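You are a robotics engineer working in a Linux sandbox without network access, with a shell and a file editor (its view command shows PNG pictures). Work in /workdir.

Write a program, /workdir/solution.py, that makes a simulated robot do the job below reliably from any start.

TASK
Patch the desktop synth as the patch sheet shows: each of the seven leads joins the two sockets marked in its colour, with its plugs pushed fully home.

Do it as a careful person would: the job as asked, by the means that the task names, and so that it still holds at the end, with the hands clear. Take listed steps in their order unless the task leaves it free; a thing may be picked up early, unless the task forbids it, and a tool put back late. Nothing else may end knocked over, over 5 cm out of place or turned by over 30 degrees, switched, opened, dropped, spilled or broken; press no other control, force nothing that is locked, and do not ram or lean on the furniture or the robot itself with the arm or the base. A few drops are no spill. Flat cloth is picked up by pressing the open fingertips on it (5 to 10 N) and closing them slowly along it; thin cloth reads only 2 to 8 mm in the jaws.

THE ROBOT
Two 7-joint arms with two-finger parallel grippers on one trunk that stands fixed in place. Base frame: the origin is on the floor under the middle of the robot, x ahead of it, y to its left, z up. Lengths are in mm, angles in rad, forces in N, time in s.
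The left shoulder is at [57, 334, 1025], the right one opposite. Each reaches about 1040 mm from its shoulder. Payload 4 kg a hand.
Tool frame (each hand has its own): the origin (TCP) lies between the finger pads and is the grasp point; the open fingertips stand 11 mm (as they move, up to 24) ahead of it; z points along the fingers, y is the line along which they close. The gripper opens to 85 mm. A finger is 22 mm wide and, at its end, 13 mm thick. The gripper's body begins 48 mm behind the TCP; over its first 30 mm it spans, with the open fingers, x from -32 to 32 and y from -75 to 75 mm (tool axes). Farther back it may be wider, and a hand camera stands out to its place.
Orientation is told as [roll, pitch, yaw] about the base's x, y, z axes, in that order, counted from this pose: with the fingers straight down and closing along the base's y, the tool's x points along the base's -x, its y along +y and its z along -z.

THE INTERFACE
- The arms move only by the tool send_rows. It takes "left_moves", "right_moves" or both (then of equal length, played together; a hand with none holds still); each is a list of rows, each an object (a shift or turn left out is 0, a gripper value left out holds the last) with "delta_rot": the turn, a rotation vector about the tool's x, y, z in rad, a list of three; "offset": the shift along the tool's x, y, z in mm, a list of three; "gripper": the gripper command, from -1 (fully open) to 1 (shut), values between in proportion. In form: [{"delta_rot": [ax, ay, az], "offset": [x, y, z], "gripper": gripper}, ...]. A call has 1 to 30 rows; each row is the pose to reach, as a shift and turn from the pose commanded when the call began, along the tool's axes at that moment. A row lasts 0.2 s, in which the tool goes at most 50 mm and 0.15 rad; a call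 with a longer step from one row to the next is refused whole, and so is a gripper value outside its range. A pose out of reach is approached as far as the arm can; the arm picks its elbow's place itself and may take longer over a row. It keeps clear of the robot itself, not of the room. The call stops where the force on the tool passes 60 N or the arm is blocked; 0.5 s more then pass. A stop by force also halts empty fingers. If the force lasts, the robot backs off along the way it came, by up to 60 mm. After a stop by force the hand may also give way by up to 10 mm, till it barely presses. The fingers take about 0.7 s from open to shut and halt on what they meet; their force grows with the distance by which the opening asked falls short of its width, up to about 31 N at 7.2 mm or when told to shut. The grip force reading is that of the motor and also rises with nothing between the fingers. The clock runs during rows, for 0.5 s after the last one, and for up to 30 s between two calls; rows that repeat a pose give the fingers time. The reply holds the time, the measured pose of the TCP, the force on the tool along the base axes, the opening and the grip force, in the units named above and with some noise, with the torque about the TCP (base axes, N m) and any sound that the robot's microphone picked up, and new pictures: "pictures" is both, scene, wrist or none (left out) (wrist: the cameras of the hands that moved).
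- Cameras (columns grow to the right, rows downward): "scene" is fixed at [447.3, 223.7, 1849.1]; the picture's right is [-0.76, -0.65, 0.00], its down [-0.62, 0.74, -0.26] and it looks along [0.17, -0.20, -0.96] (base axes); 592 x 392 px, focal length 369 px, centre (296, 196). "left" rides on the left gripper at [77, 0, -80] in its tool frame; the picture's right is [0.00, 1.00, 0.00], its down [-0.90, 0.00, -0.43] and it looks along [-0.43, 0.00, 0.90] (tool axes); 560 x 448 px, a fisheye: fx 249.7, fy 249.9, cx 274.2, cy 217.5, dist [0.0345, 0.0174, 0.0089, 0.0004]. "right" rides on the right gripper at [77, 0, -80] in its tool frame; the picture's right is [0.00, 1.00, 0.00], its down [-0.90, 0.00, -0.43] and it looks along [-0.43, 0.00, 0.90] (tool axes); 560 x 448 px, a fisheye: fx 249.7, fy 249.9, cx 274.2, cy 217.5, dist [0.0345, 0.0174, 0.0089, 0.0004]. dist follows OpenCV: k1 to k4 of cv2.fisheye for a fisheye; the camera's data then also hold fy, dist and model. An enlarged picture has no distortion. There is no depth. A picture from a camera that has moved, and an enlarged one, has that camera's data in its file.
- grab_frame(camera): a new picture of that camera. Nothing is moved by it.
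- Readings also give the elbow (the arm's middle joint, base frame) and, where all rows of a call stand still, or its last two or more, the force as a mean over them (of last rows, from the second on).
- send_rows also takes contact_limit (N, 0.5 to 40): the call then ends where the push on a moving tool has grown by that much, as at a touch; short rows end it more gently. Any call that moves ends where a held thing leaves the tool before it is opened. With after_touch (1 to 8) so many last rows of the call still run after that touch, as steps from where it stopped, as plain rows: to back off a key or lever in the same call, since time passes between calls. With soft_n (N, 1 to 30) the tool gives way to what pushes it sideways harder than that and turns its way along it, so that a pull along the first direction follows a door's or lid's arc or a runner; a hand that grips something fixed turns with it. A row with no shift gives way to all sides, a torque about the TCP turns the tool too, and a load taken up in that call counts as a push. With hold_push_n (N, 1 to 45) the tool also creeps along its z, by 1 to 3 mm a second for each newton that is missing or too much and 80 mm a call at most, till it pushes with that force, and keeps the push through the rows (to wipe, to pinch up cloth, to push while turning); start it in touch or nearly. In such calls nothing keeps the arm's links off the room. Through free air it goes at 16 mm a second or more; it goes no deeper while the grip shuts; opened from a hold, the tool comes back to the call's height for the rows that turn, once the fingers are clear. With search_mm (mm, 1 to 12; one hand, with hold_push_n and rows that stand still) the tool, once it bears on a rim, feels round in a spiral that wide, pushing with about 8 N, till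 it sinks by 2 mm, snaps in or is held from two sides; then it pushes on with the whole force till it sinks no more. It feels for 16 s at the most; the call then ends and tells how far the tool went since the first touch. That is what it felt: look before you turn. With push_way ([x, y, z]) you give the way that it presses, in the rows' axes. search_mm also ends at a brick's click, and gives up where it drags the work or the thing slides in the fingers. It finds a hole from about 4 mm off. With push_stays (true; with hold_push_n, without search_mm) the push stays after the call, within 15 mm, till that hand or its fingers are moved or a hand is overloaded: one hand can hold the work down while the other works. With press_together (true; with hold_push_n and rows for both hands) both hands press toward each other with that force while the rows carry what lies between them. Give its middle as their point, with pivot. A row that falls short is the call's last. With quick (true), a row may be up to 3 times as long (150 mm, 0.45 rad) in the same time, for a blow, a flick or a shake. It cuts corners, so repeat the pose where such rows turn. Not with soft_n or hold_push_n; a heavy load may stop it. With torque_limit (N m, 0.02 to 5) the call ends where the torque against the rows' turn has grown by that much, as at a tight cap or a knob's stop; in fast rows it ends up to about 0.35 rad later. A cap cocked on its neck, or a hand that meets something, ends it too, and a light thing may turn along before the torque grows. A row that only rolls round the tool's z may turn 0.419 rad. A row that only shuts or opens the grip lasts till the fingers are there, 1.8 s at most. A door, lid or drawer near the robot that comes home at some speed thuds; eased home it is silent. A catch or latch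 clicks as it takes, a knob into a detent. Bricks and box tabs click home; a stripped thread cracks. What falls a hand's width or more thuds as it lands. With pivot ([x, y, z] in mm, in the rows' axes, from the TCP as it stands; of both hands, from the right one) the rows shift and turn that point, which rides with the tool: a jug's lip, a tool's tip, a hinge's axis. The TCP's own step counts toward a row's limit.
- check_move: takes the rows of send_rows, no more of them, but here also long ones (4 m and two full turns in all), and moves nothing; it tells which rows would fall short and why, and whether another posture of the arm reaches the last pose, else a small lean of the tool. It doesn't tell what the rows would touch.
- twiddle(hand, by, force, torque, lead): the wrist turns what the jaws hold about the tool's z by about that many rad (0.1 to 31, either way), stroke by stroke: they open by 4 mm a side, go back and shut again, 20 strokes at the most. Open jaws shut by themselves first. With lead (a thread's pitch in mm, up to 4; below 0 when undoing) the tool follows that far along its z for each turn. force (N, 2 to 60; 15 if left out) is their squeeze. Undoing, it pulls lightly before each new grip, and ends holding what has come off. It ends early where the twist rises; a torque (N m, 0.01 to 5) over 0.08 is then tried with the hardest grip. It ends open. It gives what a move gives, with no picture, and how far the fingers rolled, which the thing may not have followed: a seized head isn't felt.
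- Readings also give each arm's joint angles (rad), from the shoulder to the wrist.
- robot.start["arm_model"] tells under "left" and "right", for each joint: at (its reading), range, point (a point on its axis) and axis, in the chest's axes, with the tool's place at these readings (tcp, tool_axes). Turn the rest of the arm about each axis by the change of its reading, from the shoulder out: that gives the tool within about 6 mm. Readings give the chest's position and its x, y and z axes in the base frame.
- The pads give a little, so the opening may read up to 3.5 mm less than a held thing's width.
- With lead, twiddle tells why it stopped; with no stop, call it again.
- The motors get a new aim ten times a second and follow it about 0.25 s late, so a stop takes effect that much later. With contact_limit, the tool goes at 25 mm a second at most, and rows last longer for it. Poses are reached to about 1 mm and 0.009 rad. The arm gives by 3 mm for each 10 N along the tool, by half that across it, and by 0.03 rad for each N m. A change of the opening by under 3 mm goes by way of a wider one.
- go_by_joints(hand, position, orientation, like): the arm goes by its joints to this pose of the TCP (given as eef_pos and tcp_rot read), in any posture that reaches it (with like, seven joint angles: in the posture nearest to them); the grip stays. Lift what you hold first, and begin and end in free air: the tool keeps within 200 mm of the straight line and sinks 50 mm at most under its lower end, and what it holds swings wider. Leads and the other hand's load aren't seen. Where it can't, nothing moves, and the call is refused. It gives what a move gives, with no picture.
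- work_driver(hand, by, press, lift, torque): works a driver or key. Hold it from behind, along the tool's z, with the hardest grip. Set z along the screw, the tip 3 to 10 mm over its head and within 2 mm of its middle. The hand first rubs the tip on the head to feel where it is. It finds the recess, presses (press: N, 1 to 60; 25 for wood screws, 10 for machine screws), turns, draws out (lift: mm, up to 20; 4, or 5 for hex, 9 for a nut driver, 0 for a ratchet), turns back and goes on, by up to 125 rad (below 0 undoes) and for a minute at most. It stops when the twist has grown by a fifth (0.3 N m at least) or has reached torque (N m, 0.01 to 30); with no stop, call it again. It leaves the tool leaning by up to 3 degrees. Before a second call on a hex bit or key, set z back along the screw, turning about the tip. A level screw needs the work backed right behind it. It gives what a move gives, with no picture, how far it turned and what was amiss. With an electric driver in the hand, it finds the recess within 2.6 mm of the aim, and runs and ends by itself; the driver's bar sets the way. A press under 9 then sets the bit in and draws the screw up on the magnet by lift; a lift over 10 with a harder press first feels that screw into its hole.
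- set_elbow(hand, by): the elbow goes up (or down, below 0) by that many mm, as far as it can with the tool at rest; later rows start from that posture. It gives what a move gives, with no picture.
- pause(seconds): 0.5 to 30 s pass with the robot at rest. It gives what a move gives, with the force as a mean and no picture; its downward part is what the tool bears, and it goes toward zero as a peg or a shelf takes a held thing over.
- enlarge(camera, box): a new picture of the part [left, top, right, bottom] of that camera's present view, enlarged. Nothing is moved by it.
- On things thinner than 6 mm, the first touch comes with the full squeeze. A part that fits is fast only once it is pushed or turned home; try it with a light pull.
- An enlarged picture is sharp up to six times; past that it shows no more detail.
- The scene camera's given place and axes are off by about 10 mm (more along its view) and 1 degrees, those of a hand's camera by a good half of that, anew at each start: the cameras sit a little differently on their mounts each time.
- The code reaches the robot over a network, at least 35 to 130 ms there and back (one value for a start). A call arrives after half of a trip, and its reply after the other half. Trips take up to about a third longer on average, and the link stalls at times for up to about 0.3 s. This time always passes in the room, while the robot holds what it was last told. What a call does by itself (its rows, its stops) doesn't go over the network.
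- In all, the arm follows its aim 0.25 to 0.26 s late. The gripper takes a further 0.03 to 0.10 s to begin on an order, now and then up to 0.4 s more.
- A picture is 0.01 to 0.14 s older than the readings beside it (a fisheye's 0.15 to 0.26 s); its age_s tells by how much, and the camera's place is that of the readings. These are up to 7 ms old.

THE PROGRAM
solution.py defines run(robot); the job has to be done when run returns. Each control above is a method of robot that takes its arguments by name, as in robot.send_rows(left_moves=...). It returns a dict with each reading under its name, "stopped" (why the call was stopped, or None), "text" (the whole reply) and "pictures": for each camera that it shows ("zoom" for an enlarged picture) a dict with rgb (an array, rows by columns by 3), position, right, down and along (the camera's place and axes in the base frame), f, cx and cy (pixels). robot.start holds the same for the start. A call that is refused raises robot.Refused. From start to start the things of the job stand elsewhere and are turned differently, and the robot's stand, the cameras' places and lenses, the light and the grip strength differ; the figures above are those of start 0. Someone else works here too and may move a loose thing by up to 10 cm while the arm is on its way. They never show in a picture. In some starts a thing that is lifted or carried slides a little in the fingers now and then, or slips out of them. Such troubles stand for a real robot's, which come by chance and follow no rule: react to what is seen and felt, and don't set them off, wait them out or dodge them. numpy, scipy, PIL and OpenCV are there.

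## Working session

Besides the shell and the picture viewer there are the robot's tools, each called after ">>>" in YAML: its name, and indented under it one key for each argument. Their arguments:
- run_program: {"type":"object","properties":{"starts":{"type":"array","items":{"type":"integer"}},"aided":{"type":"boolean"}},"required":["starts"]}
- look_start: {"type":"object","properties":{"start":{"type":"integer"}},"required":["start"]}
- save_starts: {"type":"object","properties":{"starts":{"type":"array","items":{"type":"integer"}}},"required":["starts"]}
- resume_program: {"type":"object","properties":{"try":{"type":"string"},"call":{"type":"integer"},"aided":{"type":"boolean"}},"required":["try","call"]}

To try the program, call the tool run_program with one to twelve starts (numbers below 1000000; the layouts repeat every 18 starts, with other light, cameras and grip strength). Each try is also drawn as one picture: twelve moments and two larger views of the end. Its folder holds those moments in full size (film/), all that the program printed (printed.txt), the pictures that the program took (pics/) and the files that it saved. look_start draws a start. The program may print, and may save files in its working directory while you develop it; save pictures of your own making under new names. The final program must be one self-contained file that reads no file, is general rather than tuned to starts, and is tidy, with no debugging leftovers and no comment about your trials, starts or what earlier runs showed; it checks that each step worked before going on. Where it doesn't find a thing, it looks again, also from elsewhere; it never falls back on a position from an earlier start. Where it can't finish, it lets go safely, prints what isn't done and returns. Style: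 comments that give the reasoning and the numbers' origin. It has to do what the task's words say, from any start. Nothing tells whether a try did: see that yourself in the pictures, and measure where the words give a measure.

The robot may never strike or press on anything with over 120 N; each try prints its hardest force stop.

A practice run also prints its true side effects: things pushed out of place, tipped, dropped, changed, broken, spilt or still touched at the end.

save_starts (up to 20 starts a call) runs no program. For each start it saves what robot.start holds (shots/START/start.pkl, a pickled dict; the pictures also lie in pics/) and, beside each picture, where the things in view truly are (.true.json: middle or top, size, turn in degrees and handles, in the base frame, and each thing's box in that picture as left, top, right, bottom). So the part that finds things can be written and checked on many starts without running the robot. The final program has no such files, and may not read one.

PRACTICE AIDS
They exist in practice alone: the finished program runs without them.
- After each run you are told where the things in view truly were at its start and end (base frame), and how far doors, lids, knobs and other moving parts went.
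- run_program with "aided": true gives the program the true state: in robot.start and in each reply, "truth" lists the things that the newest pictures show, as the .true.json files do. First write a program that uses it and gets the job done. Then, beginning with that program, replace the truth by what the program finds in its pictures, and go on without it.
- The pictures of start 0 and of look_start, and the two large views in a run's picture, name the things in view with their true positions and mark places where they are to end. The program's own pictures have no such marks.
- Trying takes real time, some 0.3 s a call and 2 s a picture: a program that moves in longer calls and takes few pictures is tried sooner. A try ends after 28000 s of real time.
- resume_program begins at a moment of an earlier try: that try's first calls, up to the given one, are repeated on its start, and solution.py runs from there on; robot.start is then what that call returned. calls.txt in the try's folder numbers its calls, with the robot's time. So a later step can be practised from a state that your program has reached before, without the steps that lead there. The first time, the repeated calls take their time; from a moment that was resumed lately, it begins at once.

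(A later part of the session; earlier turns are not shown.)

```bash
cd /workdir && for s in 301 337 373 319 317 321 316 314; do echo "=== $s"; grep -E 'CAPTURE|PIVOT|JAM|NO ENTRY|NOT SEATED|TROUBLE' runs/026_start$s/log.txt | cut -c1-150; done
```

```text
=== 301
TROUBLE the right fingers met something beside the yellow plug
TROUBLE the left jaws closed to 0.0 mm, not on a barrel
JAM
=== 337
TROUBLE the right fingers met something beside the yellow plug
TROUBLE the yellow plug has slid in the left jaws
JAM
=== 373
TROUBLE the right fingers met something beside the yellow plug
TROUBLE the left jaws closed to 0.4 mm, not on a barrel
TROUBLE the left jaws closed to 0.0 mm, not on a barrel
JAM
=== 319
JAM
=== 317
CAPTURE 7 [2.2, -0.5] [np.float64(1.3), np.float64(1.4)] 1
CAPTURE 7 [-2.1, -1.2] [np.float64(0.4), np.float64(0.5)] 4
CAPTURE 7 [0.3, 2.5] [np.float64(0.4), np.float64(0.6)] 7
CAPTURE 7 [2.7, -0.6] [np.float64(8.4)] 4
CAPTURE 7 [-3.2, 0.1] [np.float64(0.7), np.float64(0.9)] 6
CAPTURE 7 [-0.1, -1.8] [np.float64(0.8), np.float64(1.2)] 9
CAPTURE 7 [4.2, 0.2] [np.float64(1.4), np.float64(1.5)] 12
CAPTURE 7 [-3.5, -0.1] [np.float64(2.1), np.float64(2.4)] 16
PIVOT 7 [22, 22, 22, 21, 20] [np.float64(6.6), np.float64(6.1), np.float64(6.8), np.float64(7.2)] grip 22.8
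CAPTURE 4 [1.121, 0.165] [np.float64(1.8), np.float64(1.8)] 1
CAPTURE 4 [-1.098, -0.447] [np.float64(1.7), np.float64(8.8)] 1
CAPTURE 4 [0.6, 2.5] [np.float64(0.1), np.float64(0.2)] 2
CAPTURE 4 [3.0, -0.5] [np.float64(0.1), np.float64(0.1)] 1
CAPTURE 4 [-2.9, -0.9] [np.float64(9.5)] 2
CAPTURE 4 [0.3, -1.6] [np.float64(0.2), np.float64(0.4)] 3
CAPTURE 4 [3.3, 0.1] [np.float64(0.3), np.float64(0.3)] 3
CAPTURE 4 [-4.0, -0.3] [np.float64(8.2)] 3
PIVOT 4 [2, 2, 2, 2, 2] [np.float64(-0.4), np.float64(-0.3), np.float64(-0.2), np.float64(-0.5)] grip 22.5
CAPTURE 2.5 [2.5, -0.0] [np.float64(1.0), np.float64(1.7)] 1
CAPTURE 2.5 [-1.6, -0.5] [np.float64(0.6), np.float64(9.6)] 1
CAPTURE 2.5 [-0.7, 1.5] [np.float64(1.2), np.float64(1.7)] 2
CAPTURE 2.5 [3.0, 0.6] [np.float64(0.5), np.float64(0.5)] 1
CAPTURE 2.5 [-2.5, -0.1] [np.float64(2.0), np.float64(9.4)] 3
CAPTURE 2.5 [-0.1, -2.1] [np.float64(0.6), np.float64(0.7)] 4
CAPTURE 2.5 [4.3, 0.1] [np.float64(0.5), np.float64(0.5)] 3
CAPTURE 2.5 [-3.5, -0.6] [np.float64(6.8), np.float64(8.1)] 4
PIVOT 2.5 [0, 0, 0, 0, 0] [np.float64(0.1), np.float64(-0.1), np.float64(-0.1), np.float64(0.1)] grip 22.7
CAPTURE 1.5 [1.9, 0.3] [np.float64(1.1), np.float64(2.2), np.float64(9.4)] 0
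CAPTURE 1.5 [-0.223, 0.123] [np.float64(3.7), np.float64(9.7)] 0
CAPTURE 1.5 [0.6, 3.3] [np.float64(0.2), np.float64(0.4)] 0
CAPTURE 1.5 [3.3, -0.2] [np.float64(0.3), np.float64(0.7)] 0
CAPTURE 1.5 [-2.0, 0.3] [np.float64(1.0), np.float64(8.0)] 1
CAPTURE 1.5 [0.4, -2.4] [np.float64(0.1), np.float64(0.4)] 1
CAPTURE 1.5 [4.0, 0.3] [np.float64(0.2), np.float64(0.3)] 1
CAPTURE 1.5 [-2.8, -0.1] [np.float64(1.4), np.float64(7.7)] 2
PIVOT 1.5 [3, 3, 3, 3, 3] [np.float64(-0.1), np.float64(-0.2), np.float64(-0.3), np.float64(-0.1)] grip 22.7
=== 321
CAPTURE 2.5 [1.498, -0.825] [np.float64(0.7), np.float64(1.0)] 0
CAPTURE 2.5 [-1.132, 0.053] [np.float64(5.8), np.float64(9.6)] 1
CAPTURE 2.5 [0.5, 2.7] [np.float64(0.3), np.float64(0.5)] 0
CAPTURE 2.5 [3.2, 0.6] [np.float64(0.1), np.float64(0.4)] 0
CAPTURE 2.5 [-3.0, 0.2] [np.float64(1.1), np.float64(8.6)] 1
CAPTURE 2.5 [0.5, -2.0] [np.float64(0.3), np.float64(0.5)] 1
CAPTURE 2.5 [3.5, 0.1] [np.float64(0.2), np.float64(0.2)] 1
CAPTURE 2.5 [-3.3, 0.7] [np.float64(1.9), np.float64(8.4)] 2
PIVOT 2.5 [5, 5, 5, 5, 5] [np.float64(-0.2), np.float64(-0.2), np.float64(-0.1), np.float64(-0.3)] grip 38.8
CAPTURE 1.5 [3.0, -0.7] [np.float64(0.4), np.float64(0.6)] 1
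CAPTURE 1.5 [-0.56, 0.262] [np.float64(2.0), np.float64(9.7)] 2
CAPTURE 1.5 [0.2, 2.9] [np.float64(0.3), np.float64(0.3)] 4
CAPTURE 1.5 [2.9, -0.6] [np.float64(0.1), np.float64(0.3)] 4
CAPTURE 1.5 [-3.1, -0.1] [np.float64(4.6), np.float64(9.3)] 4
CAPTURE 1.5 [0.521, -1.261] [np.float64(0.4), np.float64(0.5)] 4
CAPTURE 1.5 [4.1, 0.2] [np.float64(0.4), np.float64(0.4)] 5
CAPTURE 1.5 [-3.7, 0.6] [np.float64(5.5), np.float64(9.4)] 4
PIVOT 1.5 [2, 2, 2, 2, 2] [np.float64(-0.1), np.float64(0.0), np.float64(-0.1), np.float64(-0.1)] grip 38.7
CAPTURE 7 [1.239, -0.087] [np.float64(2.1), np.float64(10.4)] 0
CAPTURE 7 [-2.5, 0.3] [np.float64(8.8)] 1
CAPTURE 7 [-0.3, 2.5] [np.float64(9.3)] 2
CAPTURE 7 [3.0, -0.6] [np.float64(0.2), np.float64(0.2)] 2
CAPTURE 7 [-3.2, 0.7] [np.float64(8.7)] 2
CAPTURE 7 [-0.4, -2.5] [np.float64(0.4), np.float64(0.7)] 3
CAPTURE 7 [3.9, -0.6] [np.float64(0.1), np.float64(0.1)] 3
CAPTURE 7 [-4.4, 0.2] [np.float64(9.4)] 3
PIVOT 7 [1, 1, 1, 1, 1] [np.float64(-0.3), np.float64(-0.1), np.float64(-0.3), np.float64(-0.4)] grip 38.3
CAPTURE 4 [1.8, -0.2] [np.float64(1.0), np.float64(1.4)] 1
CAPTURE 4 [-2.2, -0.5] [np.float64(0.5), np.float64(9.6)] 2
CAPTURE 4 [-0.7, 1.9] [np.float64(0.8), np.float64(1.1)] 3
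CAPTURE 4 [2.6, 0.6] [np.float64(0.2), np.float64(0.2)] 3
CAPTURE 4 [-3.0, -0.1] [np.float64(8.8)] 3
CAPTURE 4 [-0.8, -2.8] [np.float64(0.5), np.float64(0.7)] 3
CAPTURE 4 [4.3, 0.0] [np.float64(-0.0), np.float64(0.1)] 3
CAPTURE 4 [-4.3, -0.4] [np.float64(8.0)] 3
PIVOT 4 [3, 3, 3, 3, 3] [np.float64(-0.2), np.float64(-0.3), np.float64(-0.2), np.float64(-0.2)] grip 38.8
=== 316
CAPTURE 4 [2.1, 0.2] [np.float64(-1.0), np.float64(-1.3)] 1
CAPTURE 4 [-1.9, 0.0] [np.float64(8.9)] 1
CAPTURE 4 [0.0, 1.9] [np.float64(-0.4), np.float64(-0.1)] 3
CAPTURE 4 [3.2, -0.4] [np.float64(-1.1), np.float64(-1.1)] 3
CAPTURE 4 [-3.3, -0.5] [np.float64(8.4)] 3
CAPTURE 4 [-0.138, -1.143] [np.float64(-0.9), np.float64(-0.8)] 4
CAPTURE 4 [3.4, -0.1] [np.float64(-1.1), np.float64(-1.1)] 4
CAPTURE 4 [-3.9, -0.4] [np.float64(8.2)] 5
PIVOT 4 [2, 2, 2, 2, 2] [np.float64(-1.2), np.float64(-1.3), np.float64(-1.3), np.float64(-1.3)] grip 43.1
CAPTURE 2.5 [2.4, 0.7] [np.float64(-0.4), np.float64(-0.5)] 1
CAPTURE 2.5 [-2.1, -0.3] [np.float64(1.0), np.float64(9.1)] 1
CAPTURE 2.5 [-0.8, 3.0] [np.float64(0.4), np.float64(0.5)] 2
CAPTURE 2.5 [3.1, 0.3] [np.float64(-0.2), np.float64(0.0)] 2
CAPTURE 2.5 [-2.1, 0.1] [np.float64(4.6), np.float64(8.6)] 2
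CAPTURE 2.5 [-0.8, -1.6] [np.float64(1.1), np.float64(1.9)] 2
CAPTURE 2.5 [4.1, 0.1] [np.float64(-0.3), np.float64(-0.2)] 2
CAPTURE 2.5 [-3.2, 0.0] [np.float64(1.2), np.float64(8.9)] 2
PIVOT 2.5 [3, 3, 3, 3, 3] [np.float64(-0.2), np.float64(-0.3), np.float64(-0.2), np.float64(-0.4)] grip 42.9
CAPTURE 1.5 [2.5, 0.2] [np.float64(-0.3), np.float64(1.3), np.float64(0.8)] 0
CAPTURE 1.5 [-1.8, 0.0] [np.float64(1.7), np.float64(9.6)] 0
CAPTURE 1.5 [0.5, 2.7] [np.float64(0.5), np.float64(0.6)] 2
CAPTURE 1.5 [3.8, 0.5] [np.float64(0.3), np.float64(0.4)] 2
CAPTURE 1.5 [-2.2, 0.4] [np.float64(5.6), np.float64(9.5)] 2
CAPTURE 1.5 [-0.5, -1.6] [np.float64(1.6), np.float64(1.5)] 2
CAPTURE 1.5 [4.1, 0.1] [np.float64(0.4), np.float64(0.4)] 2
CAPTURE 1.5 [-3.7, -0.2] [np.float64(1.6), np.float64(8.5)] 3
PIVOT 1.5 [3, 3, 3, 3, 3] [np.float64(0.2), np.float64(0.1), np.float64(0.2), np.float64(0.2)] grip 42.7
CAPTURE 7 [2.4, -0.6] [np.float64(0.6), np.float64(0.3)] 1
CAPTURE 7 [-2.1, 0.0] [np.float64(8.1)] 0
CAPTURE 7 [0.4, 3.0] [np.float64(9.6)] 0
CAPTURE 7 [3.3, -0.8] [np.float64(0.5), np.float64(0.5)] 1
CAPTURE 7 [-3.7, 0.2] [np.float64(8.0)] 1
CAPTURE 7 [0.1, -2.9] [np.float64(0.5), np.float64(0.6)] 2
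CAPTURE 7 [3.5, -1.0] [np.float64(0.4), np.float64(0.5)] 2
CAPTURE 7 [-3.7, -0.3] [np.float64(9.2)] 2
PIVOT 7 [3, 3, 3, 3, 3] [np.float64(0.1), np.float64(0.0), np.float64(0.1), np.float64(0.4)] grip 42.7
=== 314
CAPTURE 2.5 [2.0, -0.2] [np.float64(0.7), np.float64(0.5)] 1
CAPTURE 2.5 [-1.063, 0.02] [np.float64(2.3), np.float64(9.4)] 2
CAPTURE 2.5 [-0.6, 1.6] [np.float64(1.8), np.float64(9.2)] 3
CAPTURE 2.5 [3.2, -0.2] [np.float64(-0.1), np.float64(-0.0)] 3
CAPTURE 2.5 [-2.5, 0.5] [np.float64(2.0), np.float64(8.7)] 3
CAPTURE 2.5 [-0.861, -1.244] [np.float64(1.5), np.float64(1.9)] 4
CAPTURE 2.5 [4.0, -0.4] [np.float64(0.1), np.float64(0.1)] 4
CAPTURE 2.5 [-2.4, -0.5] [np.float64(5.0), np.float64(8.9)] 4
PIVOT 2.5 [1, 1, 1, 1, 1] [np.float64(-0.2), np.float64(-0.3), np.float64(-0.2), np.float64(-0.4)] grip 37.1
CAPTURE 1.5 [1.9, -0.1] [np.float64(0.9), np.float64(9.5)] 0
CAPTURE 1.5 [-1.245, -0.625] [np.float64(1.8), np.float64(8.8)] 1
CAPTURE 1.5 [0.5, 2.6] [np.float64(0.4), np.float64(0.6)] 2
CAPTURE 1.5 [3.6, -0.2] [np.float64(0.3), np.float64(0.4)] 2
CAPTURE 1.5 [-1.8, 0.1] [np.float64(5.1), np.float64(8.7)] 2
CAPTURE 1.5 [-0.2, -2.3] [np.float64(0.3), np.float64(0.8)] 2
CAPTURE 1.5 [4.6, 0.1] [np.float64(0.3), np.float64(0.3)] 2
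CAPTURE 1.5 [-3.1, 0.3] [np.float64(1.8), np.float64(8.5)] 2
PIVOT 1.5 [3, 3, 3, 3, 3] [np.float64(-0.1), np.float64(-0.1), np.float64(0.0), np.float64(-0.1)] grip 36.6
CAPTURE 7 [1.9, -0.0] [np.float64(2.1), np.float64(2.2)] 2
CAPTURE 7 [-1.9, 0.4] [np.float64(7.9)] 0
CAPTURE 7 [-0.1, 3.3] [np.float64(0.4), np.float64(0.5)] 1
CAPTURE 7 [2.2, -0.1] [np.float64(0.5), np.float64(1.1)] 0
CAPTURE 7 [-3.1, -0.2] [np.float64(7.7)] 1
CAPTURE 7 [-0.0, -2.1] [np.float64(0.4), np.float64(1.2)] 2
CAPTURE 7 [4.2, -0.6] [np.float64(0.3), np.float64(0.3)] 1
CAPTURE 7 [-4.6, -0.2] [np.float64(-0.0), np.float64(-0.0)] 1
PIVOT 7 [5, 5, 6, 6, 7] [np.float64(0.2), np.float64(0.4), np.float64(0.1), np.float64(0.3)] grip 37.2
CAPTURE 4 [2.7, -0.3] [np.float64(0.2), np.float64(0.2)] 1
CAPTURE 4 [-2.1, -0.5] [np.float64(8.9)] 1
CAPTURE 4 [0.2, 2.0] [np.float64(0.6), np.float64(1.0)] 1
CAPTURE 4 [1.7, -0.8] [np.float64(0.7), np.float64(1.1)] 1
CAPTURE 4 [-1.184, -0.41] [np.float64(6.9), np.float64(10.3)] 1
CAPTURE 4 [0.3, -2.4] [np.float64(0.6), np.float64(0.9)] 2
CAPTURE 4 [4.4, 0.5] [np.float64(0.2), np.float64(0.3)] 2
CAPTURE 4 [-3.6, 0.4] [np.float64(9.5)] 3
PIVOT 4 [2, 2, 2, 2, 2] [np.float64(-0.2), np.float64(-0.0), np.float64(0.1), np.float64(-0.2)] grip 36.8
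```

```bash
cd /workdir && for s in 301 337 373 319; do echo "=== $s"; grep -E 'PULL|  pull' runs/026_start$s/log.txt | cut -c1-150 | head -40; done
```

```text
=== 301
PULL left 13 32 -45 grip 28.0 [-0.3, 0.2, 1.7]
  pull 29.0 [2.3, -2.9, -4.4] 0 [704.0, -211.0, 803.0]
  pull 28.9 [-0.6, -0.5, -8.6] 0 [704.0, -211.0, 803.0]
  pull 28.7 [-2.8, -0.4, -6.3] 0 [704.0, -211.0, 803.0]
  pull 28.5 [1.5, -2.5, -8.1] 0 [704.0, -211.0, 803.0]
  pull 28.2 [1.2, -0.4, -8.1] 0 [704.0, -211.0, 804.0]
  pull 28.2 [1.5, -0.7, -8.3] 0 [704.0, -211.0, 804.0]
  pull 28.2 [2.2, -0.5, -7.7] 0 [704.0, -211.0, 804.0]
  pull 28.3 [0.7, -2.5, -7.6] 0 [704.0, -211.0, 804.0]
  pull 28.2 [2.7, -1.0, -7.8] 0 [704.0, -211.0, 804.0]
  pull 28.0 [-1.4, 1.6, -3.8] 0 [704.0, -211.0, 804.0]
  pull 28.0 [2.4, -1.8, -7.8] 0 [704.0, -211.0, 804.0]
  pull 27.9 [1.4, -1.2, -7.2] 0 [704.0, -211.0, 804.0]
  pull 27.9 [-0.2, -0.3, -7.5] 0 [704.0, -211.0, 804.0]
  pull 27.9 [0.6, -2.0, -7.8] 0 [704.0, -211.0, 804.0]
  pull 27.8 [-0.1, -0.6, -7.1] 0 [704.0, -211.0, 804.0]
  pull 27.8 [0.5, -1.5, -7.2] 0 [704.0, -211.0, 804.0]
  pull 27.7 [1.6, -1.5, -8.0] 0 [704.0, -211.0, 804.0]
  pull 27.6 [2.4, -2.6, -8.3] 0 [704.0, -211.0, 804.0]
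  pull 27.5 [1.4, -2.2, -7.6] 0 [704.0, -211.0, 804.0]
  pull 27.5 [-2.3, 2.0, -5.7] 0 [704.0, -211.0, 804.0]
  pull 27.5 [2.8, -0.7, -7.3] 0 [704.0, -211.0, 804.0]
  pull 27.4 [0.2, -1.2, -7.6] 0 [704.0, -211.0, 804.0]
  pull 27.4 [0.6, -2.6, -7.2] 0 [704.0, -211.0, 804.0]
  pull 27.4 [0.8, -1.2, -7.7] 0 [704.0, -211.0, 804.0]
  pull 27.3 [2.5, -0.7, -7.1] 0 [704.0, -211.0, 804.0]
=== 337
PULL left 13 32 -45 grip 33.5 [0.2, 0.7, 0.3]
  pull 30.0 [0.8, -1.5, -4.7] 0 [704.0, -211.0, 803.0]
  pull 29.8 [1.3, -2.5, -8.8] 0 [704.0, -211.0, 803.0]
  pull 29.8 [-1.5, -1.1, -7.6] 0 [704.0, -211.0, 803.0]
  pull 29.6 [1.2, 0.3, -8.2] 0 [704.0, -211.0, 803.0]
  pull 29.6 [1.8, -0.2, -7.9] 0 [704.0, -211.0, 803.0]
  pull 29.5 [2.1, -1.4, -7.9] 0 [704.0, -211.0, 803.0]
  pull 29.5 [0.8, -0.3, -8.3] 0 [704.0, -211.0, 803.0]
  pull 29.5 [1.4, -2.6, -8.7] 0 [704.0, -211.0, 803.0]
  pull 29.5 [0.8, -2.0, -7.9] 0 [704.0, -211.0, 803.0]
  pull 29.4 [-2.0, 0.9, -0.8] 0 [704.0, -211.0, 804.0]
  pull 29.4 [2.4, -1.7, -3.7] 0 [704.0, -211.0, 804.0]
  pull 29.3 [0.4, -0.2, -2.7] 0 [704.0, -211.0, 804.0]
  pull 29.3 [1.9, -2.7, -3.4] 0 [704.0, -211.0, 804.0]
  pull 29.3 [-0.2, -1.1, -2.9] 0 [704.0, -211.0, 804.0]
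  pull 29.3 [1.6, -0.7, -3.0] 0 [704.0, -211.0, 804.0]
  pull 29.3 [1.6, 1.0, -3.4] 0 [704.0, -211.0, 804.0]
  pull 29.3 [1.4, -1.0, -2.8] 0 [704.0, -211.0, 804.0]
  pull 29.3 [1.3, -2.3, -3.3] 0 [704.0, -211.0, 804.0]
  pull 29.3 [-2.3, 1.1, -0.9] 0 [704.0, -211.0, 804.0]
  pull 29.2 [1.1, -2.2, -4.3] 0 [704.0, -211.0, 804.0]
  pull 29.3 [1.4, -1.3, -3.6] 0 [704.0, -211.0, 804.0]
  pull 29.2 [1.3, -1.5, -3.9] 0 [704.0, -211.0, 804.0]
  pull 29.2 [1.3, 0.8, -3.0] 0 [704.0, -211.0, 804.0]
  pull 29.1 [1.7, 0.3, -2.6] 0 [704.0, -211.0, 804.0]
  pull 29.1 [-0.5, 0.0, -2.8] 0 [704.0, -211.0, 804.0]
=== 373
PULL left 13 32 -45 grip 37.6 [0.5, 0.1, 0.3]
  pull 30.0 [-0.4, 1.1, -2.9] 0 [704.0, -211.0, 803.0]
  pull 29.9 [0.8, 0.3, -8.1] 0 [704.0, -211.0, 803.0]
  pull 29.9 [1.5, -1.5, -8.4] 0 [704.0, -211.0, 803.0]
  pull 29.8 [1.3, -2.7, -9.5] 0 [704.0, -211.0, 803.0]
  pull 29.8 [-0.9, 0.3, -7.6] 0 [704.0, -211.0, 803.0]
  pull 29.8 [0.7, -2.2, -8.2] 0 [704.0, -211.0, 803.0]
  pull 29.6 [1.4, -2.0, -8.3] 0 [704.0, -211.0, 804.0]
  pull 29.5 [2.4, -0.2, -8.1] 0 [704.0, -211.0, 804.0]
  pull 29.5 [0.8, -1.0, -8.5] 0 [704.0, -211.0, 804.0]
  pull 29.4 [-1.5, 1.6, -3.3] 0 [704.0, -211.0, 804.0]
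  pull 29.4 [0.1, -1.2, -5.2] 0 [704.0, -211.0, 804.0]
  pull 29.4 [-0.3, -1.0, -7.1] 0 [704.0, -211.0, 804.0]
  pull 29.4 [3.1, -2.5, -8.4] 0 [704.0, -211.0, 804.0]
  pull 29.1 [0.2, -1.0, -7.4] 0 [704.0, -211.0, 804.0]
  pull 29.0 [1.6, -0.4, -6.6] 0 [704.0, -211.0, 804.0]
  pull 29.0 [-0.2, 0.5, -6.3] 0 [704.0, -211.0, 804.0]
  pull 29.0 [2.4, -2.1, -8.7] 0 [704.0, -211.0, 804.0]
  pull 29.0 [2.1, -2.1, -7.8] 0 [704.0, -211.0, 804.0]
  pull 28.9 [-0.9, 0.8, -7.7] 0 [704.0, -211.0, 804.0]
  pull 28.8 [-3.0, 0.4, -4.5] 0 [704.0, -211.0, 804.0]
  pull 28.9 [2.3, -1.3, -6.2] 0 [704.0, -211.0, 804.0]
  pull 28.8 [2.7, -1.7, -7.1] 0 [704.0, -211.0, 804.0]
  pull 28.7 [-0.6, -0.1, -7.4] 0 [704.0, -211.0, 804.0]
  pull 28.7 [0.5, -1.3, -7.9] 0 [704.0, -211.0, 804.0]
  pull 28.7 [2.2, -2.3, -8.2] 0 [704.0, -211.0, 804.0]
=== 319
PULL left 13 32 -45 grip 37.9 [2.0, 1.0, 0.3]
  pull 30.0 [1.5, 0.4, -2.9] 0 [704.0, -211.0, 803.0]
  pull 30.0 [1.1, -0.1, -8.6] 0 [704.0, -211.0, 803.0]
  pull 29.9 [0.2, -2.4, -9.4] 0 [704.0, -211.0, 803.0]
  pull 29.7 [-1.7, -2.1, -6.6] 0 [704.0, -211.0, 803.0]
  pull 29.7 [2.2, -0.8, -8.3] 0 [704.0, -211.0, 803.0]
  pull 29.6 [0.5, -1.4, -8.0] 0 [704.0, -211.0, 803.0]
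  pull 29.6 [2.6, -1.3, -8.8] 0 [704.0, -211.0, 803.0]
  pull 29.5 [1.2, -1.2, -7.2] 0 [704.0, -211.0, 803.0]
  pull 29.7 [1.0, -0.5, -7.7] 0 [704.0, -211.0, 803.0]
  pull 29.6 [-1.4, 3.1, -3.9] 0 [704.0, -211.0, 803.0]
  pull 29.5 [2.9, -1.4, -7.9] 0 [704.0, -211.0, 803.0]
  pull 29.6 [2.4, -0.7, -8.4] 0 [704.0, -211.0, 804.0]
  pull 29.5 [-0.6, 0.2, -6.4] 0 [704.0, -211.0, 804.0]
  pull 29.4 [3.0, -2.7, -7.9] 0 [704.0, -211.0, 804.0]
  pull 29.4 [-3.2, 0.1, -7.0] 0 [704.0, -211.0, 804.0]
  pull 29.4 [0.2, -0.3, -8.0] 0 [704.0, -211.0, 804.0]
  pull 29.4 [3.0, -2.2, -8.7] 0 [704.0, -211.0, 804.0]
  pull 29.3 [-1.1, -1.1, -7.1] 0 [704.0, -211.0, 804.0]
  pull 29.1 [1.2, -2.4, -8.3] 0 [704.0, -211.0, 804.0]
  pull 29.1 [-3.2, 0.2, -3.7] 0 [704.0, -211.0, 804.0]
  pull 29.1 [1.5, -1.4, -7.2] 0 [704.0, -211.0, 804.0]
  pull 29.0 [2.9, -0.9, -8.1] 0 [704.0, -211.0, 804.0]
  pull 28.9 [-0.7, 1.9, -6.5] 0 [704.0, -211.0, 804.0]
  pull 28.9 [2.3, -1.3, -8.3] 0 [704.0, -211.0, 804.0]
  pull 28.9 [0.4, -1.7, -8.5] 0 [704.0, -211.0, 804.0]
```

```bash
cd /workdir && for s in 317 321; do echo "=== $s"; grep -E 'PULL|  pull' runs/026_start$s/log.txt | cut -c1-150 | head -40; done; cat dev/p5_move.py
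```

```text
=== 317
PULL right 11 28 40 grip 23.2 [0.6, 0.5, 0.5]
  pull 30.0 [-0.2, 0.5, -6.1] 0 [666.0, 18.0, 803.0]
  pull 28.0 [0.6, 1.6, -9.3] 0 [666.0, 18.0, 805.0]
  pull 25.3 [-1.0, -2.2, -9.4] 0 [666.0, 19.0, 808.0]
  pull 22.2 [-0.5, -1.3, -9.0] 0 [666.0, 18.0, 811.0]
  pull 14.5 [-0.6, -0.6, 1.9] 0 [666.0, 18.0, 819.0]
  pull 14.3 [2.1, 2.0, -0.3] 0 [665.0, 18.0, 819.0]
  pull 13.6 [0.6, 1.2, -2.6] 0 [665.0, 18.0, 820.0]
  pull 7.4 [-0.5, -2.1, 0.3] 1 [666.0, 19.0, 826.0]
  pull 3.7 [0.0, 0.0, 0.2] 1 [665.0, 18.0, 829.0]
  pull 0.2 [-0.2, -0.2, 0.0] 1 [666.0, 18.0, 833.0]
  pull -2.8 [0.0, -0.4, 0.0] 1 [666.0, 18.0, 836.0]
  pull -5.3 [-0.4, 0.5, -0.6] 1 [666.0, 18.0, 838.0]
PULL right 11 38 40 grip 23.2 [-0.1, 0.2, 0.9]
  pull 30.0 [0.6, 1.1, -4.1] 0 [666.0, 19.0, 803.0]
  pull 28.7 [-1.2, -0.7, -10.1] 0 [666.0, 19.0, 804.0]
  pull 25.2 [-0.6, -0.8, -8.8] 0 [666.0, 19.0, 808.0]
  pull 21.3 [0.6, -0.1, -9.8] 0 [666.0, 19.0, 812.0]
  pull 14.3 [-1.5, -0.8, -0.6] 0 [666.0, 19.0, 819.0]
  pull 13.0 [2.0, 0.6, -3.0] 0 [666.0, 19.0, 820.0]
  pull 8.3 [-0.1, 0.3, 0.7] 1 [666.0, 19.0, 825.0]
  pull 5.9 [0.4, -0.5, 0.3] 1 [666.0, 19.0, 827.0]
  pull 3.5 [-0.3, 0.3, -0.2] 1 [666.0, 19.0, 829.0]
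  pull 0.2 [-0.1, -0.2, -0.2] 1 [666.0, 19.0, 833.0]
  pull -2.9 [0.9, 0.1, -0.1] 1 [666.0, 18.0, 836.0]
  pull -6.0 [-0.3, 0.9, 0.7] 1 [667.0, 18.0, 839.0]
PULL right 11 28 40 grip 23.0 [1.5, -0.6, 0.8]
  pull 30.0 [1.7, -0.5, -4.3] 0 [666.0, 19.0, 803.0]
  pull 30.0 [2.9, 1.4, -8.9] 0 [666.0, 19.0, 803.0]
  pull 26.8 [-2.6, -1.7, -8.6] 0 [666.0, 19.0, 806.0]
  pull 23.0 [-2.4, 0.8, -8.7] 0 [666.0, 18.0, 810.0]
  pull 14.1 [-1.1, -0.7, -0.1] 0 [666.0, 19.0, 819.0]
  pull 14.0 [2.2, 0.7, -2.8] 0 [666.0, 19.0, 819.0]
  pull 9.1 [-0.4, -1.8, 1.4] 1 [666.0, 19.0, 824.0]
  pull 6.6 [-0.3, 0.9, -0.1] 1 [666.0, 18.0, 826.0]
  pull 3.5 [-0.6, 0.6, 0.3] 1 [666.0, 18.0, 830.0]
  pull 1.3 [0.5, 1.1, 0.0] 1 [665.0, 19.0, 832.0]
  pull -1.9 [-0.1, 0.0, -0.5] 1 [665.0, 19.0, 835.0]
  pull -5.5 [0.6, 0.1, 0.3] 1 [665.0, 19.0, 839.0]
PULL right 11 38 40 grip 22.7 [1.1, -0.4, -0.1]
=== 321
PULL right 11 28 44 grip 38.6 [0.7, 0.0, 0.5]
  pull 30.0 [-0.4, 0.6, -4.0] 0 [673.0, 79.0, 803.0]
  pull 29.1 [0.6, -0.7, -9.6] 0 [673.0, 79.0, 804.0]
  pull 24.7 [0.8, 3.5, -9.6] 0 [673.0, 79.0, 808.0]
  pull 23.2 [-0.8, -1.8, -8.9] 0 [674.0, 79.0, 810.0]
  pull 14.1 [-3.4, -2.2, -2.1] 0 [674.0, 79.0, 819.0]
  pull 8.8 [-2.2, -2.5, 0.2] 1 [674.0, 79.0, 824.0]
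  pull 7.0 [1.4, 2.8, 0.1] 1 [673.0, 79.0, 826.0]
  pull 7.0 [2.7, 2.5, -1.1] 1 [673.0, 79.0, 826.0]
  pull 3.2 [0.7, 0.1, 1.4] 1 [673.0, 79.0, 830.0]
  pull 0.3 [-0.1, -0.2, -0.8] 1 [674.0, 80.0, 833.0]
  pull -2.9 [0.9, -0.4, 0.6] 1 [674.0, 80.0, 836.0]
  pull -6.2 [0.5, 0.8, 0.5] 1 [674.0, 80.0, 839.0]
PULL right 11 38 39 grip 38.7 [1.9, -1.6, 0.3]
  pull 29.9 [1.2, -0.3, -5.3] 0 [673.0, 79.0, 803.0]
  pull 26.1 [1.0, -0.2, -8.9] 0 [673.0, 79.0, 807.0]
  pull 22.8 [-0.8, 0.2, -9.6] 0 [673.0, 79.0, 810.0]
  pull 14.0 [-3.1, -1.3, -2.1] 0 [674.0, 79.0, 819.0]
  pull 10.4 [1.8, 1.0, 0.3] 1 [673.0, 79.0, 823.0]
  pull 10.5 [3.1, 1.3, -1.6] 1 [673.0, 79.0, 823.0]
  pull 7.3 [-1.2, -0.6, 0.7] 1 [674.0, 79.0, 826.0]
  pull 5.1 [0.4, -0.3, -0.4] 1 [673.0, 79.0, 828.0]
  pull 1.3 [-0.1, 0.8, -0.7] 1 [674.0, 79.0, 832.0]
  pull -0.6 [-0.7, -0.4, 0.9] 1 [673.0, 80.0, 834.0]
  pull -3.7 [-0.3, 0.2, -0.2] 1 [673.0, 79.0, 837.0]
PULL right 11 28 44 grip 39.2 [0.2, 0.9, 0.9]
  pull 30.0 [0.9, 1.4, -5.3] 0 [673.0, 79.0, 803.0]
  pull 28.3 [-0.2, -1.7, -8.6] 0 [674.0, 79.0, 805.0]
  pull 24.8 [-0.2, -1.3, -9.1] 0 [674.0, 79.0, 808.0]
  pull 20.9 [-1.0, 0.6, -9.1] 0 [674.0, 78.0, 812.0]
  pull 12.7 [-2.6, -0.5, -2.0] 0 [674.0, 78.0, 820.0]
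  pull 12.5 [3.0, 1.2, -3.0] 0 [673.0, 78.0, 821.0]
  pull 8.5 [1.1, -0.3, 0.1] 1 [673.0, 78.0, 824.0]
  pull 6.2 [-0.3, -0.4, -0.5] 1 [673.0, 78.0, 827.0]
  pull 2.5 [0.3, 0.2, 0.7] 1 [673.0, 78.0, 830.0]
  pull -0.4 [-0.4, -0.5, -0.6] 1 [674.0, 78.0, 833.0]
  pull -3.1 [0.1, -0.2, -0.6] 1 [674.0, 78.0, 836.0]
PULL right 11 38 39 grip 38.8 [0.8, 0.0, 0.0]
  pull 30.0 [0.8, 0.6, -5.9] 0 [673.0, 79.0, 803.0]
  pull 26.7 [0.2, -0.4, -10.4] 0 [673.0, 79.0, 806.0]
# --------------------------------------------------------------------------- moving

UNFIT = 100.0                              # the cost of a posture that touches something
SETTLE_TIME = 0.5                          # s: the arm follows 0.25 s late, and a picture may be as old
# Ways round a cable, as (share of the straight way, shift from there); the first is no detour.
DETOURS = ((0, [0, 0, 0]), (0, [0, 0, 25]), (0.4, [0, 25, 15]), (0.4, [0, -25, 15]))


def grip_command(opening):
    return float(np.clip(1 - 2 * opening / 85.0, -1, 1))


class Body:
    """The robot's two arms and cameras, addressed by poses in the base frame."""

    def __init__(self, robot):
        self.robot = robot
        self.mishaps = (Trouble, robot.Refused, ValueError)    # the last: a fit to a picture that shows nothing
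        self.state = dict(robot.start)
        chest = np.array(robot.start["chest position"])
        self.arms = {h: Arm(robot.start["arm_model"][h], chest) for h in HANDS}
        self.mounts = {h: Mount() for h in HANDS}
        self.lenses = {h: robot.start["pictures"][h] for h in HANDS}
        self.poses = {}
        self.room = Room()
        self.heard = {"snap": 0, "pop": 0}     # a plug snaps as it comes home and pops as it is drawn
        self.note(robot.start)

    def note(self, reply):
        self.state.update(reply)
        for sound in self.heard:
            self.heard[sound] += (reply.get("heard") or "").count(sound)
        for h in HANDS:
            if h + "_eef_pos" in reply:
                R = Rotation.from_euler("xyz", reply[h + "_tcp_rot"]).as_matrix() @ TOOL_ZERO
                self.poses[h] = np.array(reply[h + "_eef_pos"], float), R
        return reply

    def joints(self, h):
        return np.array(self.state[h + "_joint angles"])

    def opening(self, h):
        return self.state[h + "_width"]

    def force(self, h):
        return np.array(self.state[h + "_wrist_force"])

    def wait(self, seconds):
        self.note(self.robot.pause(seconds=seconds))

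    # ---- pictures

    def frame(self, h):
        return View(self.robot.grab_frame(camera=h)["pictures"][h], self.mounts[h])

    def look(self, h, points):
        """An enlarged picture from this hand that covers the points."""
        p, R = self.poses[h]
        axes = R @ CAMERA_AXES
        lens = dict(self.lenses[h], position=p + R @ CAMERA_AT,
                    right=axes[:, 0], down=axes[:, 1], along=axes[:, 2])
        uv, size = View(lens, self.mounts[h]).project(points), np.array(lens["rgb"].shape[1::-1])
        low = np.clip(uv.min(0) - 3, 0, size - 40)
        high = np.clip(uv.max(0) + 3, low + 40, size)
        reply = self.robot.enlarge(camera=h, box=[int(k) for k in (*low, *high)])
        view = View(reply["pictures"]["zoom"], self.mounts[h])
        self.poses[h] = view.tool_pose()   # later and finer than the reading after the move
        return view

    # ---- postures

    def clearance(self, h, q, other=None, hand_gap=0):
        """For rows of joint angles: the least gap to the room and to the other arm."""
        balls = self.arms[h].balls(q)
        other = self.joints(OTHER[h]) if other is None else other
        gaps = self.room.distance(balls) - RADII
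        gaps[:, :len(HAND_BALLS)] -= hand_gap
        gaps = gaps.min(1)
        if len(other):
            others = self.arms[OTHER[h]].balls(other)[0]
            apart = np.linalg.norm(balls[:, :, None] - others, axis=-1) - RADII[:, None] - RADII
            gaps = np.minimum(gaps, apart.min((1, 2)) - 15)
        return gaps

    def burden(self, h, q, other=None, hand_gap=0):
        """How bad rows of joint angles are: strained, near the room or the other arm, or in them."""
        gap = self.clearance(h, q, other, hand_gap)
        links = self.arms[h].balls(q)[:, len(HAND_BALLS) + 1:]
        arm_gap = (self.room.distance(links) - ARM_RADII[1:]).min(1)
        return (self.arms[h].strain(q) + np.maximum(0, 1 - gap / 30) ** 2
                + 2 * np.maximum(0, 1 - arm_gap / 80) ** 2 + UNFIT * (gap < 0))

    def posture(self, h, p, R, near=None, other=None, stay=0.03, any_roll=False):
        """(cost, joint angles) of the best posture for a pose; the cost is UNFIT or more if none is clear.
        `other`: the other arm's joints to keep clear of; () leaves that arm out."""
        q = self.arms[h].postures(np.asarray(p, float), R)
        # With the camera toward the robot the wrist is rolled half a turn, one way or the other. Each
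        # hand keeps to the way that lets it turn inward, so that it never unwinds with a lead in it.
        q = q[(q[:, 4] + q[:, 6] < 1) | any_roll]
        if not len(q):
            return 2 * UNFIT, None
        near = self.joints(h) if near is None else near
        cost = self.burden(h, q, other) + stay * np.sum((q - near) ** 2, 1)
        return cost.min(), q[cost.argmin()]

    def heading(self, h, p, inward):
        """A heading (degrees) that many degrees inward of the line from the shoulder to p."""
        reach = np.asarray(p) - self.arms[h].shoulder
        return np.degrees(np.arctan2(reach[1], reach[0])) - SIDE[h] * inward

    def path_gap(self, h, a, b):
        """Clearance on the way between two postures, not counting what the ends lack already."""
        q = a + np.linspace(0, 1, 25)[:, None] * (b - a)
        gap = self.clearance(h, q)
        tcp = self.arms[h].forward(q)[2]
        line = tcp[0] + np.linspace(0, 1, 25)[:, None] * (tcp[-1] - tcp[0])
        stray = np.linalg.norm(tcp - line, axis=1).max() - 150
        sag = min(tcp[0, 2], tcp[-1, 2]) - 30 - tcp[:, 2].min()
        return min(gap.min() - min(gap[0] - 3, gap[-1] - 3, 15), -stray, -sag)

    def by_joints(self, h, p, R, q, splits=2):
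        """A wide swing that is refused in one go is made in parts."""
        angles = Rotation.from_matrix(R @ TOOL_ZERO).as_euler("xyz")
        try:
            reply = self.robot.go_by_joints(hand=h, position=p.tolist(), orientation=angles.tolist(),
                                            like=q.tolist())
        except self.robot.Refused as refusal:
            if not splits:
                raise Trouble(f"the {h} hand cannot go to {p.round()}: {refusal}")
            halfway = (self.joints(h) + q) / 2
            _, _, (middle,), (axes,) = self.arms[h].forward(halfway)
            self.by_joints(h, middle, axes, halfway, splits - 1)
            return self.by_joints(h, p, R, q, splits - 1)
        if self.note(reply)["stopped"]:
            raise Trouble(reply["stopped"])

    def jump(self, h, p, R, q=None):
        """Go through free air by the joints, by way of a higher pose if the direct way is not clear."""
        p, now = np.asarray(p, float), self.joints(h)
        if q is None:
            cost, q = self.posture(h, p, R)
            if cost >= UNFIT:
                raise Trouble(f"the {h} hand has no clear posture at {p.round()}")
        if self.path_gap(h, now, q) < 0:
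            ways = []
            _, _, _, (halfway,) = self.arms[h].forward((now + q) / 2)
            middle = (self.poses[h][0] + p) / 2
            for shift in itertools.product((0, -80, -160), (0, -80, 80), (0, 60, 140)):
                for axes in (halfway, R, self.poses[h][1]):
                    cost, via = self.posture(h, middle + shift, axes, (now + q) / 2, stay=0.3, any_roll=True)
                    if cost < UNFIT and min(self.path_gap(h, now, via), self.path_gap(h, via, q)) >= 0:
                        ways.append((abs(via - now).max() + abs(q - via).max() + cost, len(ways),
                                     (middle + shift, axes, via)))
            if not ways:
                raise Trouble(f"the {h} hand finds no clear way to {p.round()}")
            self.by_joints(h, *min(ways)[2])
        self.by_joints(h, p, R, q)

    def swivel_for(self, h, *poses):
        """Before straight moves to these poses, set the elbow so that it cannot drift into trouble on the way."""
        arm, now = self.arms[h], self.joints(h)
        here = arm.postures(*self.poses[h])
        here = np.vstack([now, here[abs(here - now).max(1) < 1.6]])
        paths = here[None]
        for p, R in poses:
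            paths = np.concatenate([paths, arm.track(paths[-1], np.asarray(p, float), R)])
        costs = self.burden(h, paths.reshape(-1, 7), ()).reshape(paths.shape[:2])
        costs = costs[1:].max(0) + costs[-1] + self.burden(h, here) + 0.15 * np.sum((here - now) ** 2, 1)
        log('   swivel', h, round(costs[0], 1), round(costs.min(), 1)) if costs[0] > 2 else 0
        for k in np.argsort(costs)[:4]:
            if costs[k] > costs[0] - 1.0:
                break
            between = arm.forward(np.linspace(now, here[k], 9))[2]
            if np.linalg.norm(between - np.linspace(between[0], between[-1], 9), axis=1).max() < 18:
                self.by_joints(h, *self.poses[h], here[k])
                return costs[k]
        return costs[0]

    # ---- straight moves

    def glide(self, goals, speed=120.0, opening=None, **options):
        """Move hands in straight lines to {hand: (p, R)}, easing in and out so that a hanging
        plug swings little. `speed` is the mean speed in mm/s. Returns the last reply."""
        starts, spans, seconds = {}, {}, 0.2
        for h, (p, R) in goals.items():
            starts[h] = p0, R0 = self.poses[h]
            spans[h] = np.asarray(p, float) - p0, rotvec(R @ R0.T)
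            seconds = max(seconds, np.linalg.norm(spans[h][0]) / min(speed, 150),
                          np.linalg.norm(spans[h][1]) / 0.45)
        count = int(np.ceil(seconds / 0.2))
        shares = (1 - np.cos(np.pi * np.arange(1, count + 1) / count)) / 2
        for chunk in np.array_split(shares, int(np.ceil(count / 30))):
            moves = {}
            for h, (shift, spin) in spans.items():
                (p0, R0), (p, R) = starts[h], self.poses[h]
                moves[h + "_moves"] = [{"offset": ((p0 + k * shift - p) @ R).tolist(),
                                        "delta_rot": rotvec(R.T @ turn(k * spin) @ R0).tolist()}
                                       for k in chunk]
                if opening is not None:
                    for row in moves[h + "_moves"]:
                        row["gripper"] = grip_command(opening)
            reply = self.note(self.robot.send_rows(**moves, **options))
            if reply["stopped"]:
                break
        return reply

    def travel(self, goals, **options):
        """A longer straight move through free air, which has to arrive."""
        for h in goals:
            self.swivel_for(h, goals[h])
        stopped = self.glide(goals, **options)["stopped"]
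        if stopped:
            raise Trouble(stopped)
        for h, (p, _) in goals.items():
            if np.linalg.norm(self.poses[h][0] - p) > 20:
                raise Trouble(f"the {h} hand fell short of {np.round(p)}")

    def shift(self, h, p, R=None, **options):
        return self.glide({h: (p, self.poses[h][1] if R is None else R)}, **options)

    def nudge(self, h, shifts, **options):
        """Rows as shifts from the commanded pose, so that the arm's load is kept."""
        rows = [{"offset": (shift @ self.poses[h][1]).tolist()} for shift in shifts]
        return self.note(self.robot.send_rows(**{h + "_moves": rows}, **options))

    def place(self, h, p, R=None, **options):
        """A short move with a correction: the first one may end 2 mm off."""
        for _ in range(2):
            stopped = self.shift(h, p, R, speed=60, **options)["stopped"]
            if stopped:
                raise Trouble(stopped)
            if np.linalg.norm((self.poses[h][0] - p)[:2]) < 1.0:
                break

    def thread(self, goals):
        """A slow move among cables. A pull of 15 N would draw a plug or drag the synth, so at a third of
        that the hands go back the way they came and try a detour; last, more slowly and more firmly."""
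        starts = {h: self.poses[h] for h in goals}
        for h in goals:
            self.swivel_for(h, goals[h])
        for (limit, speed), (share, bulge) in itertools.product(((5, 120), (9, 15)), DETOURS):
            vias = {h: (p0 + share * (goals[h][0] - p0) + bulge, R0) for h, (p0, R0) in starts.items()}
            for leg in ([vias] if any(bulge) else []) + [goals]:
                stopped = self.glide(leg, speed, contact_limit=limit)["stopped"]
                if stopped:
                    break
            else:
                return
            log('SNAG', stopped[:60])
            if "left the tool" in stopped:
                break
            self.glide(starts, speed=40)
        raise Trouble(stopped)

    def grip(self, h, opening):
        self.note(self.robot.send_rows(**{h + "_moves": [{"gripper": grip_command(opening)}]}))
        return self.opening(h)

    def open_wide(self, h):
        if self.opening(h) < 80:
            self.grip(h, 85)
```

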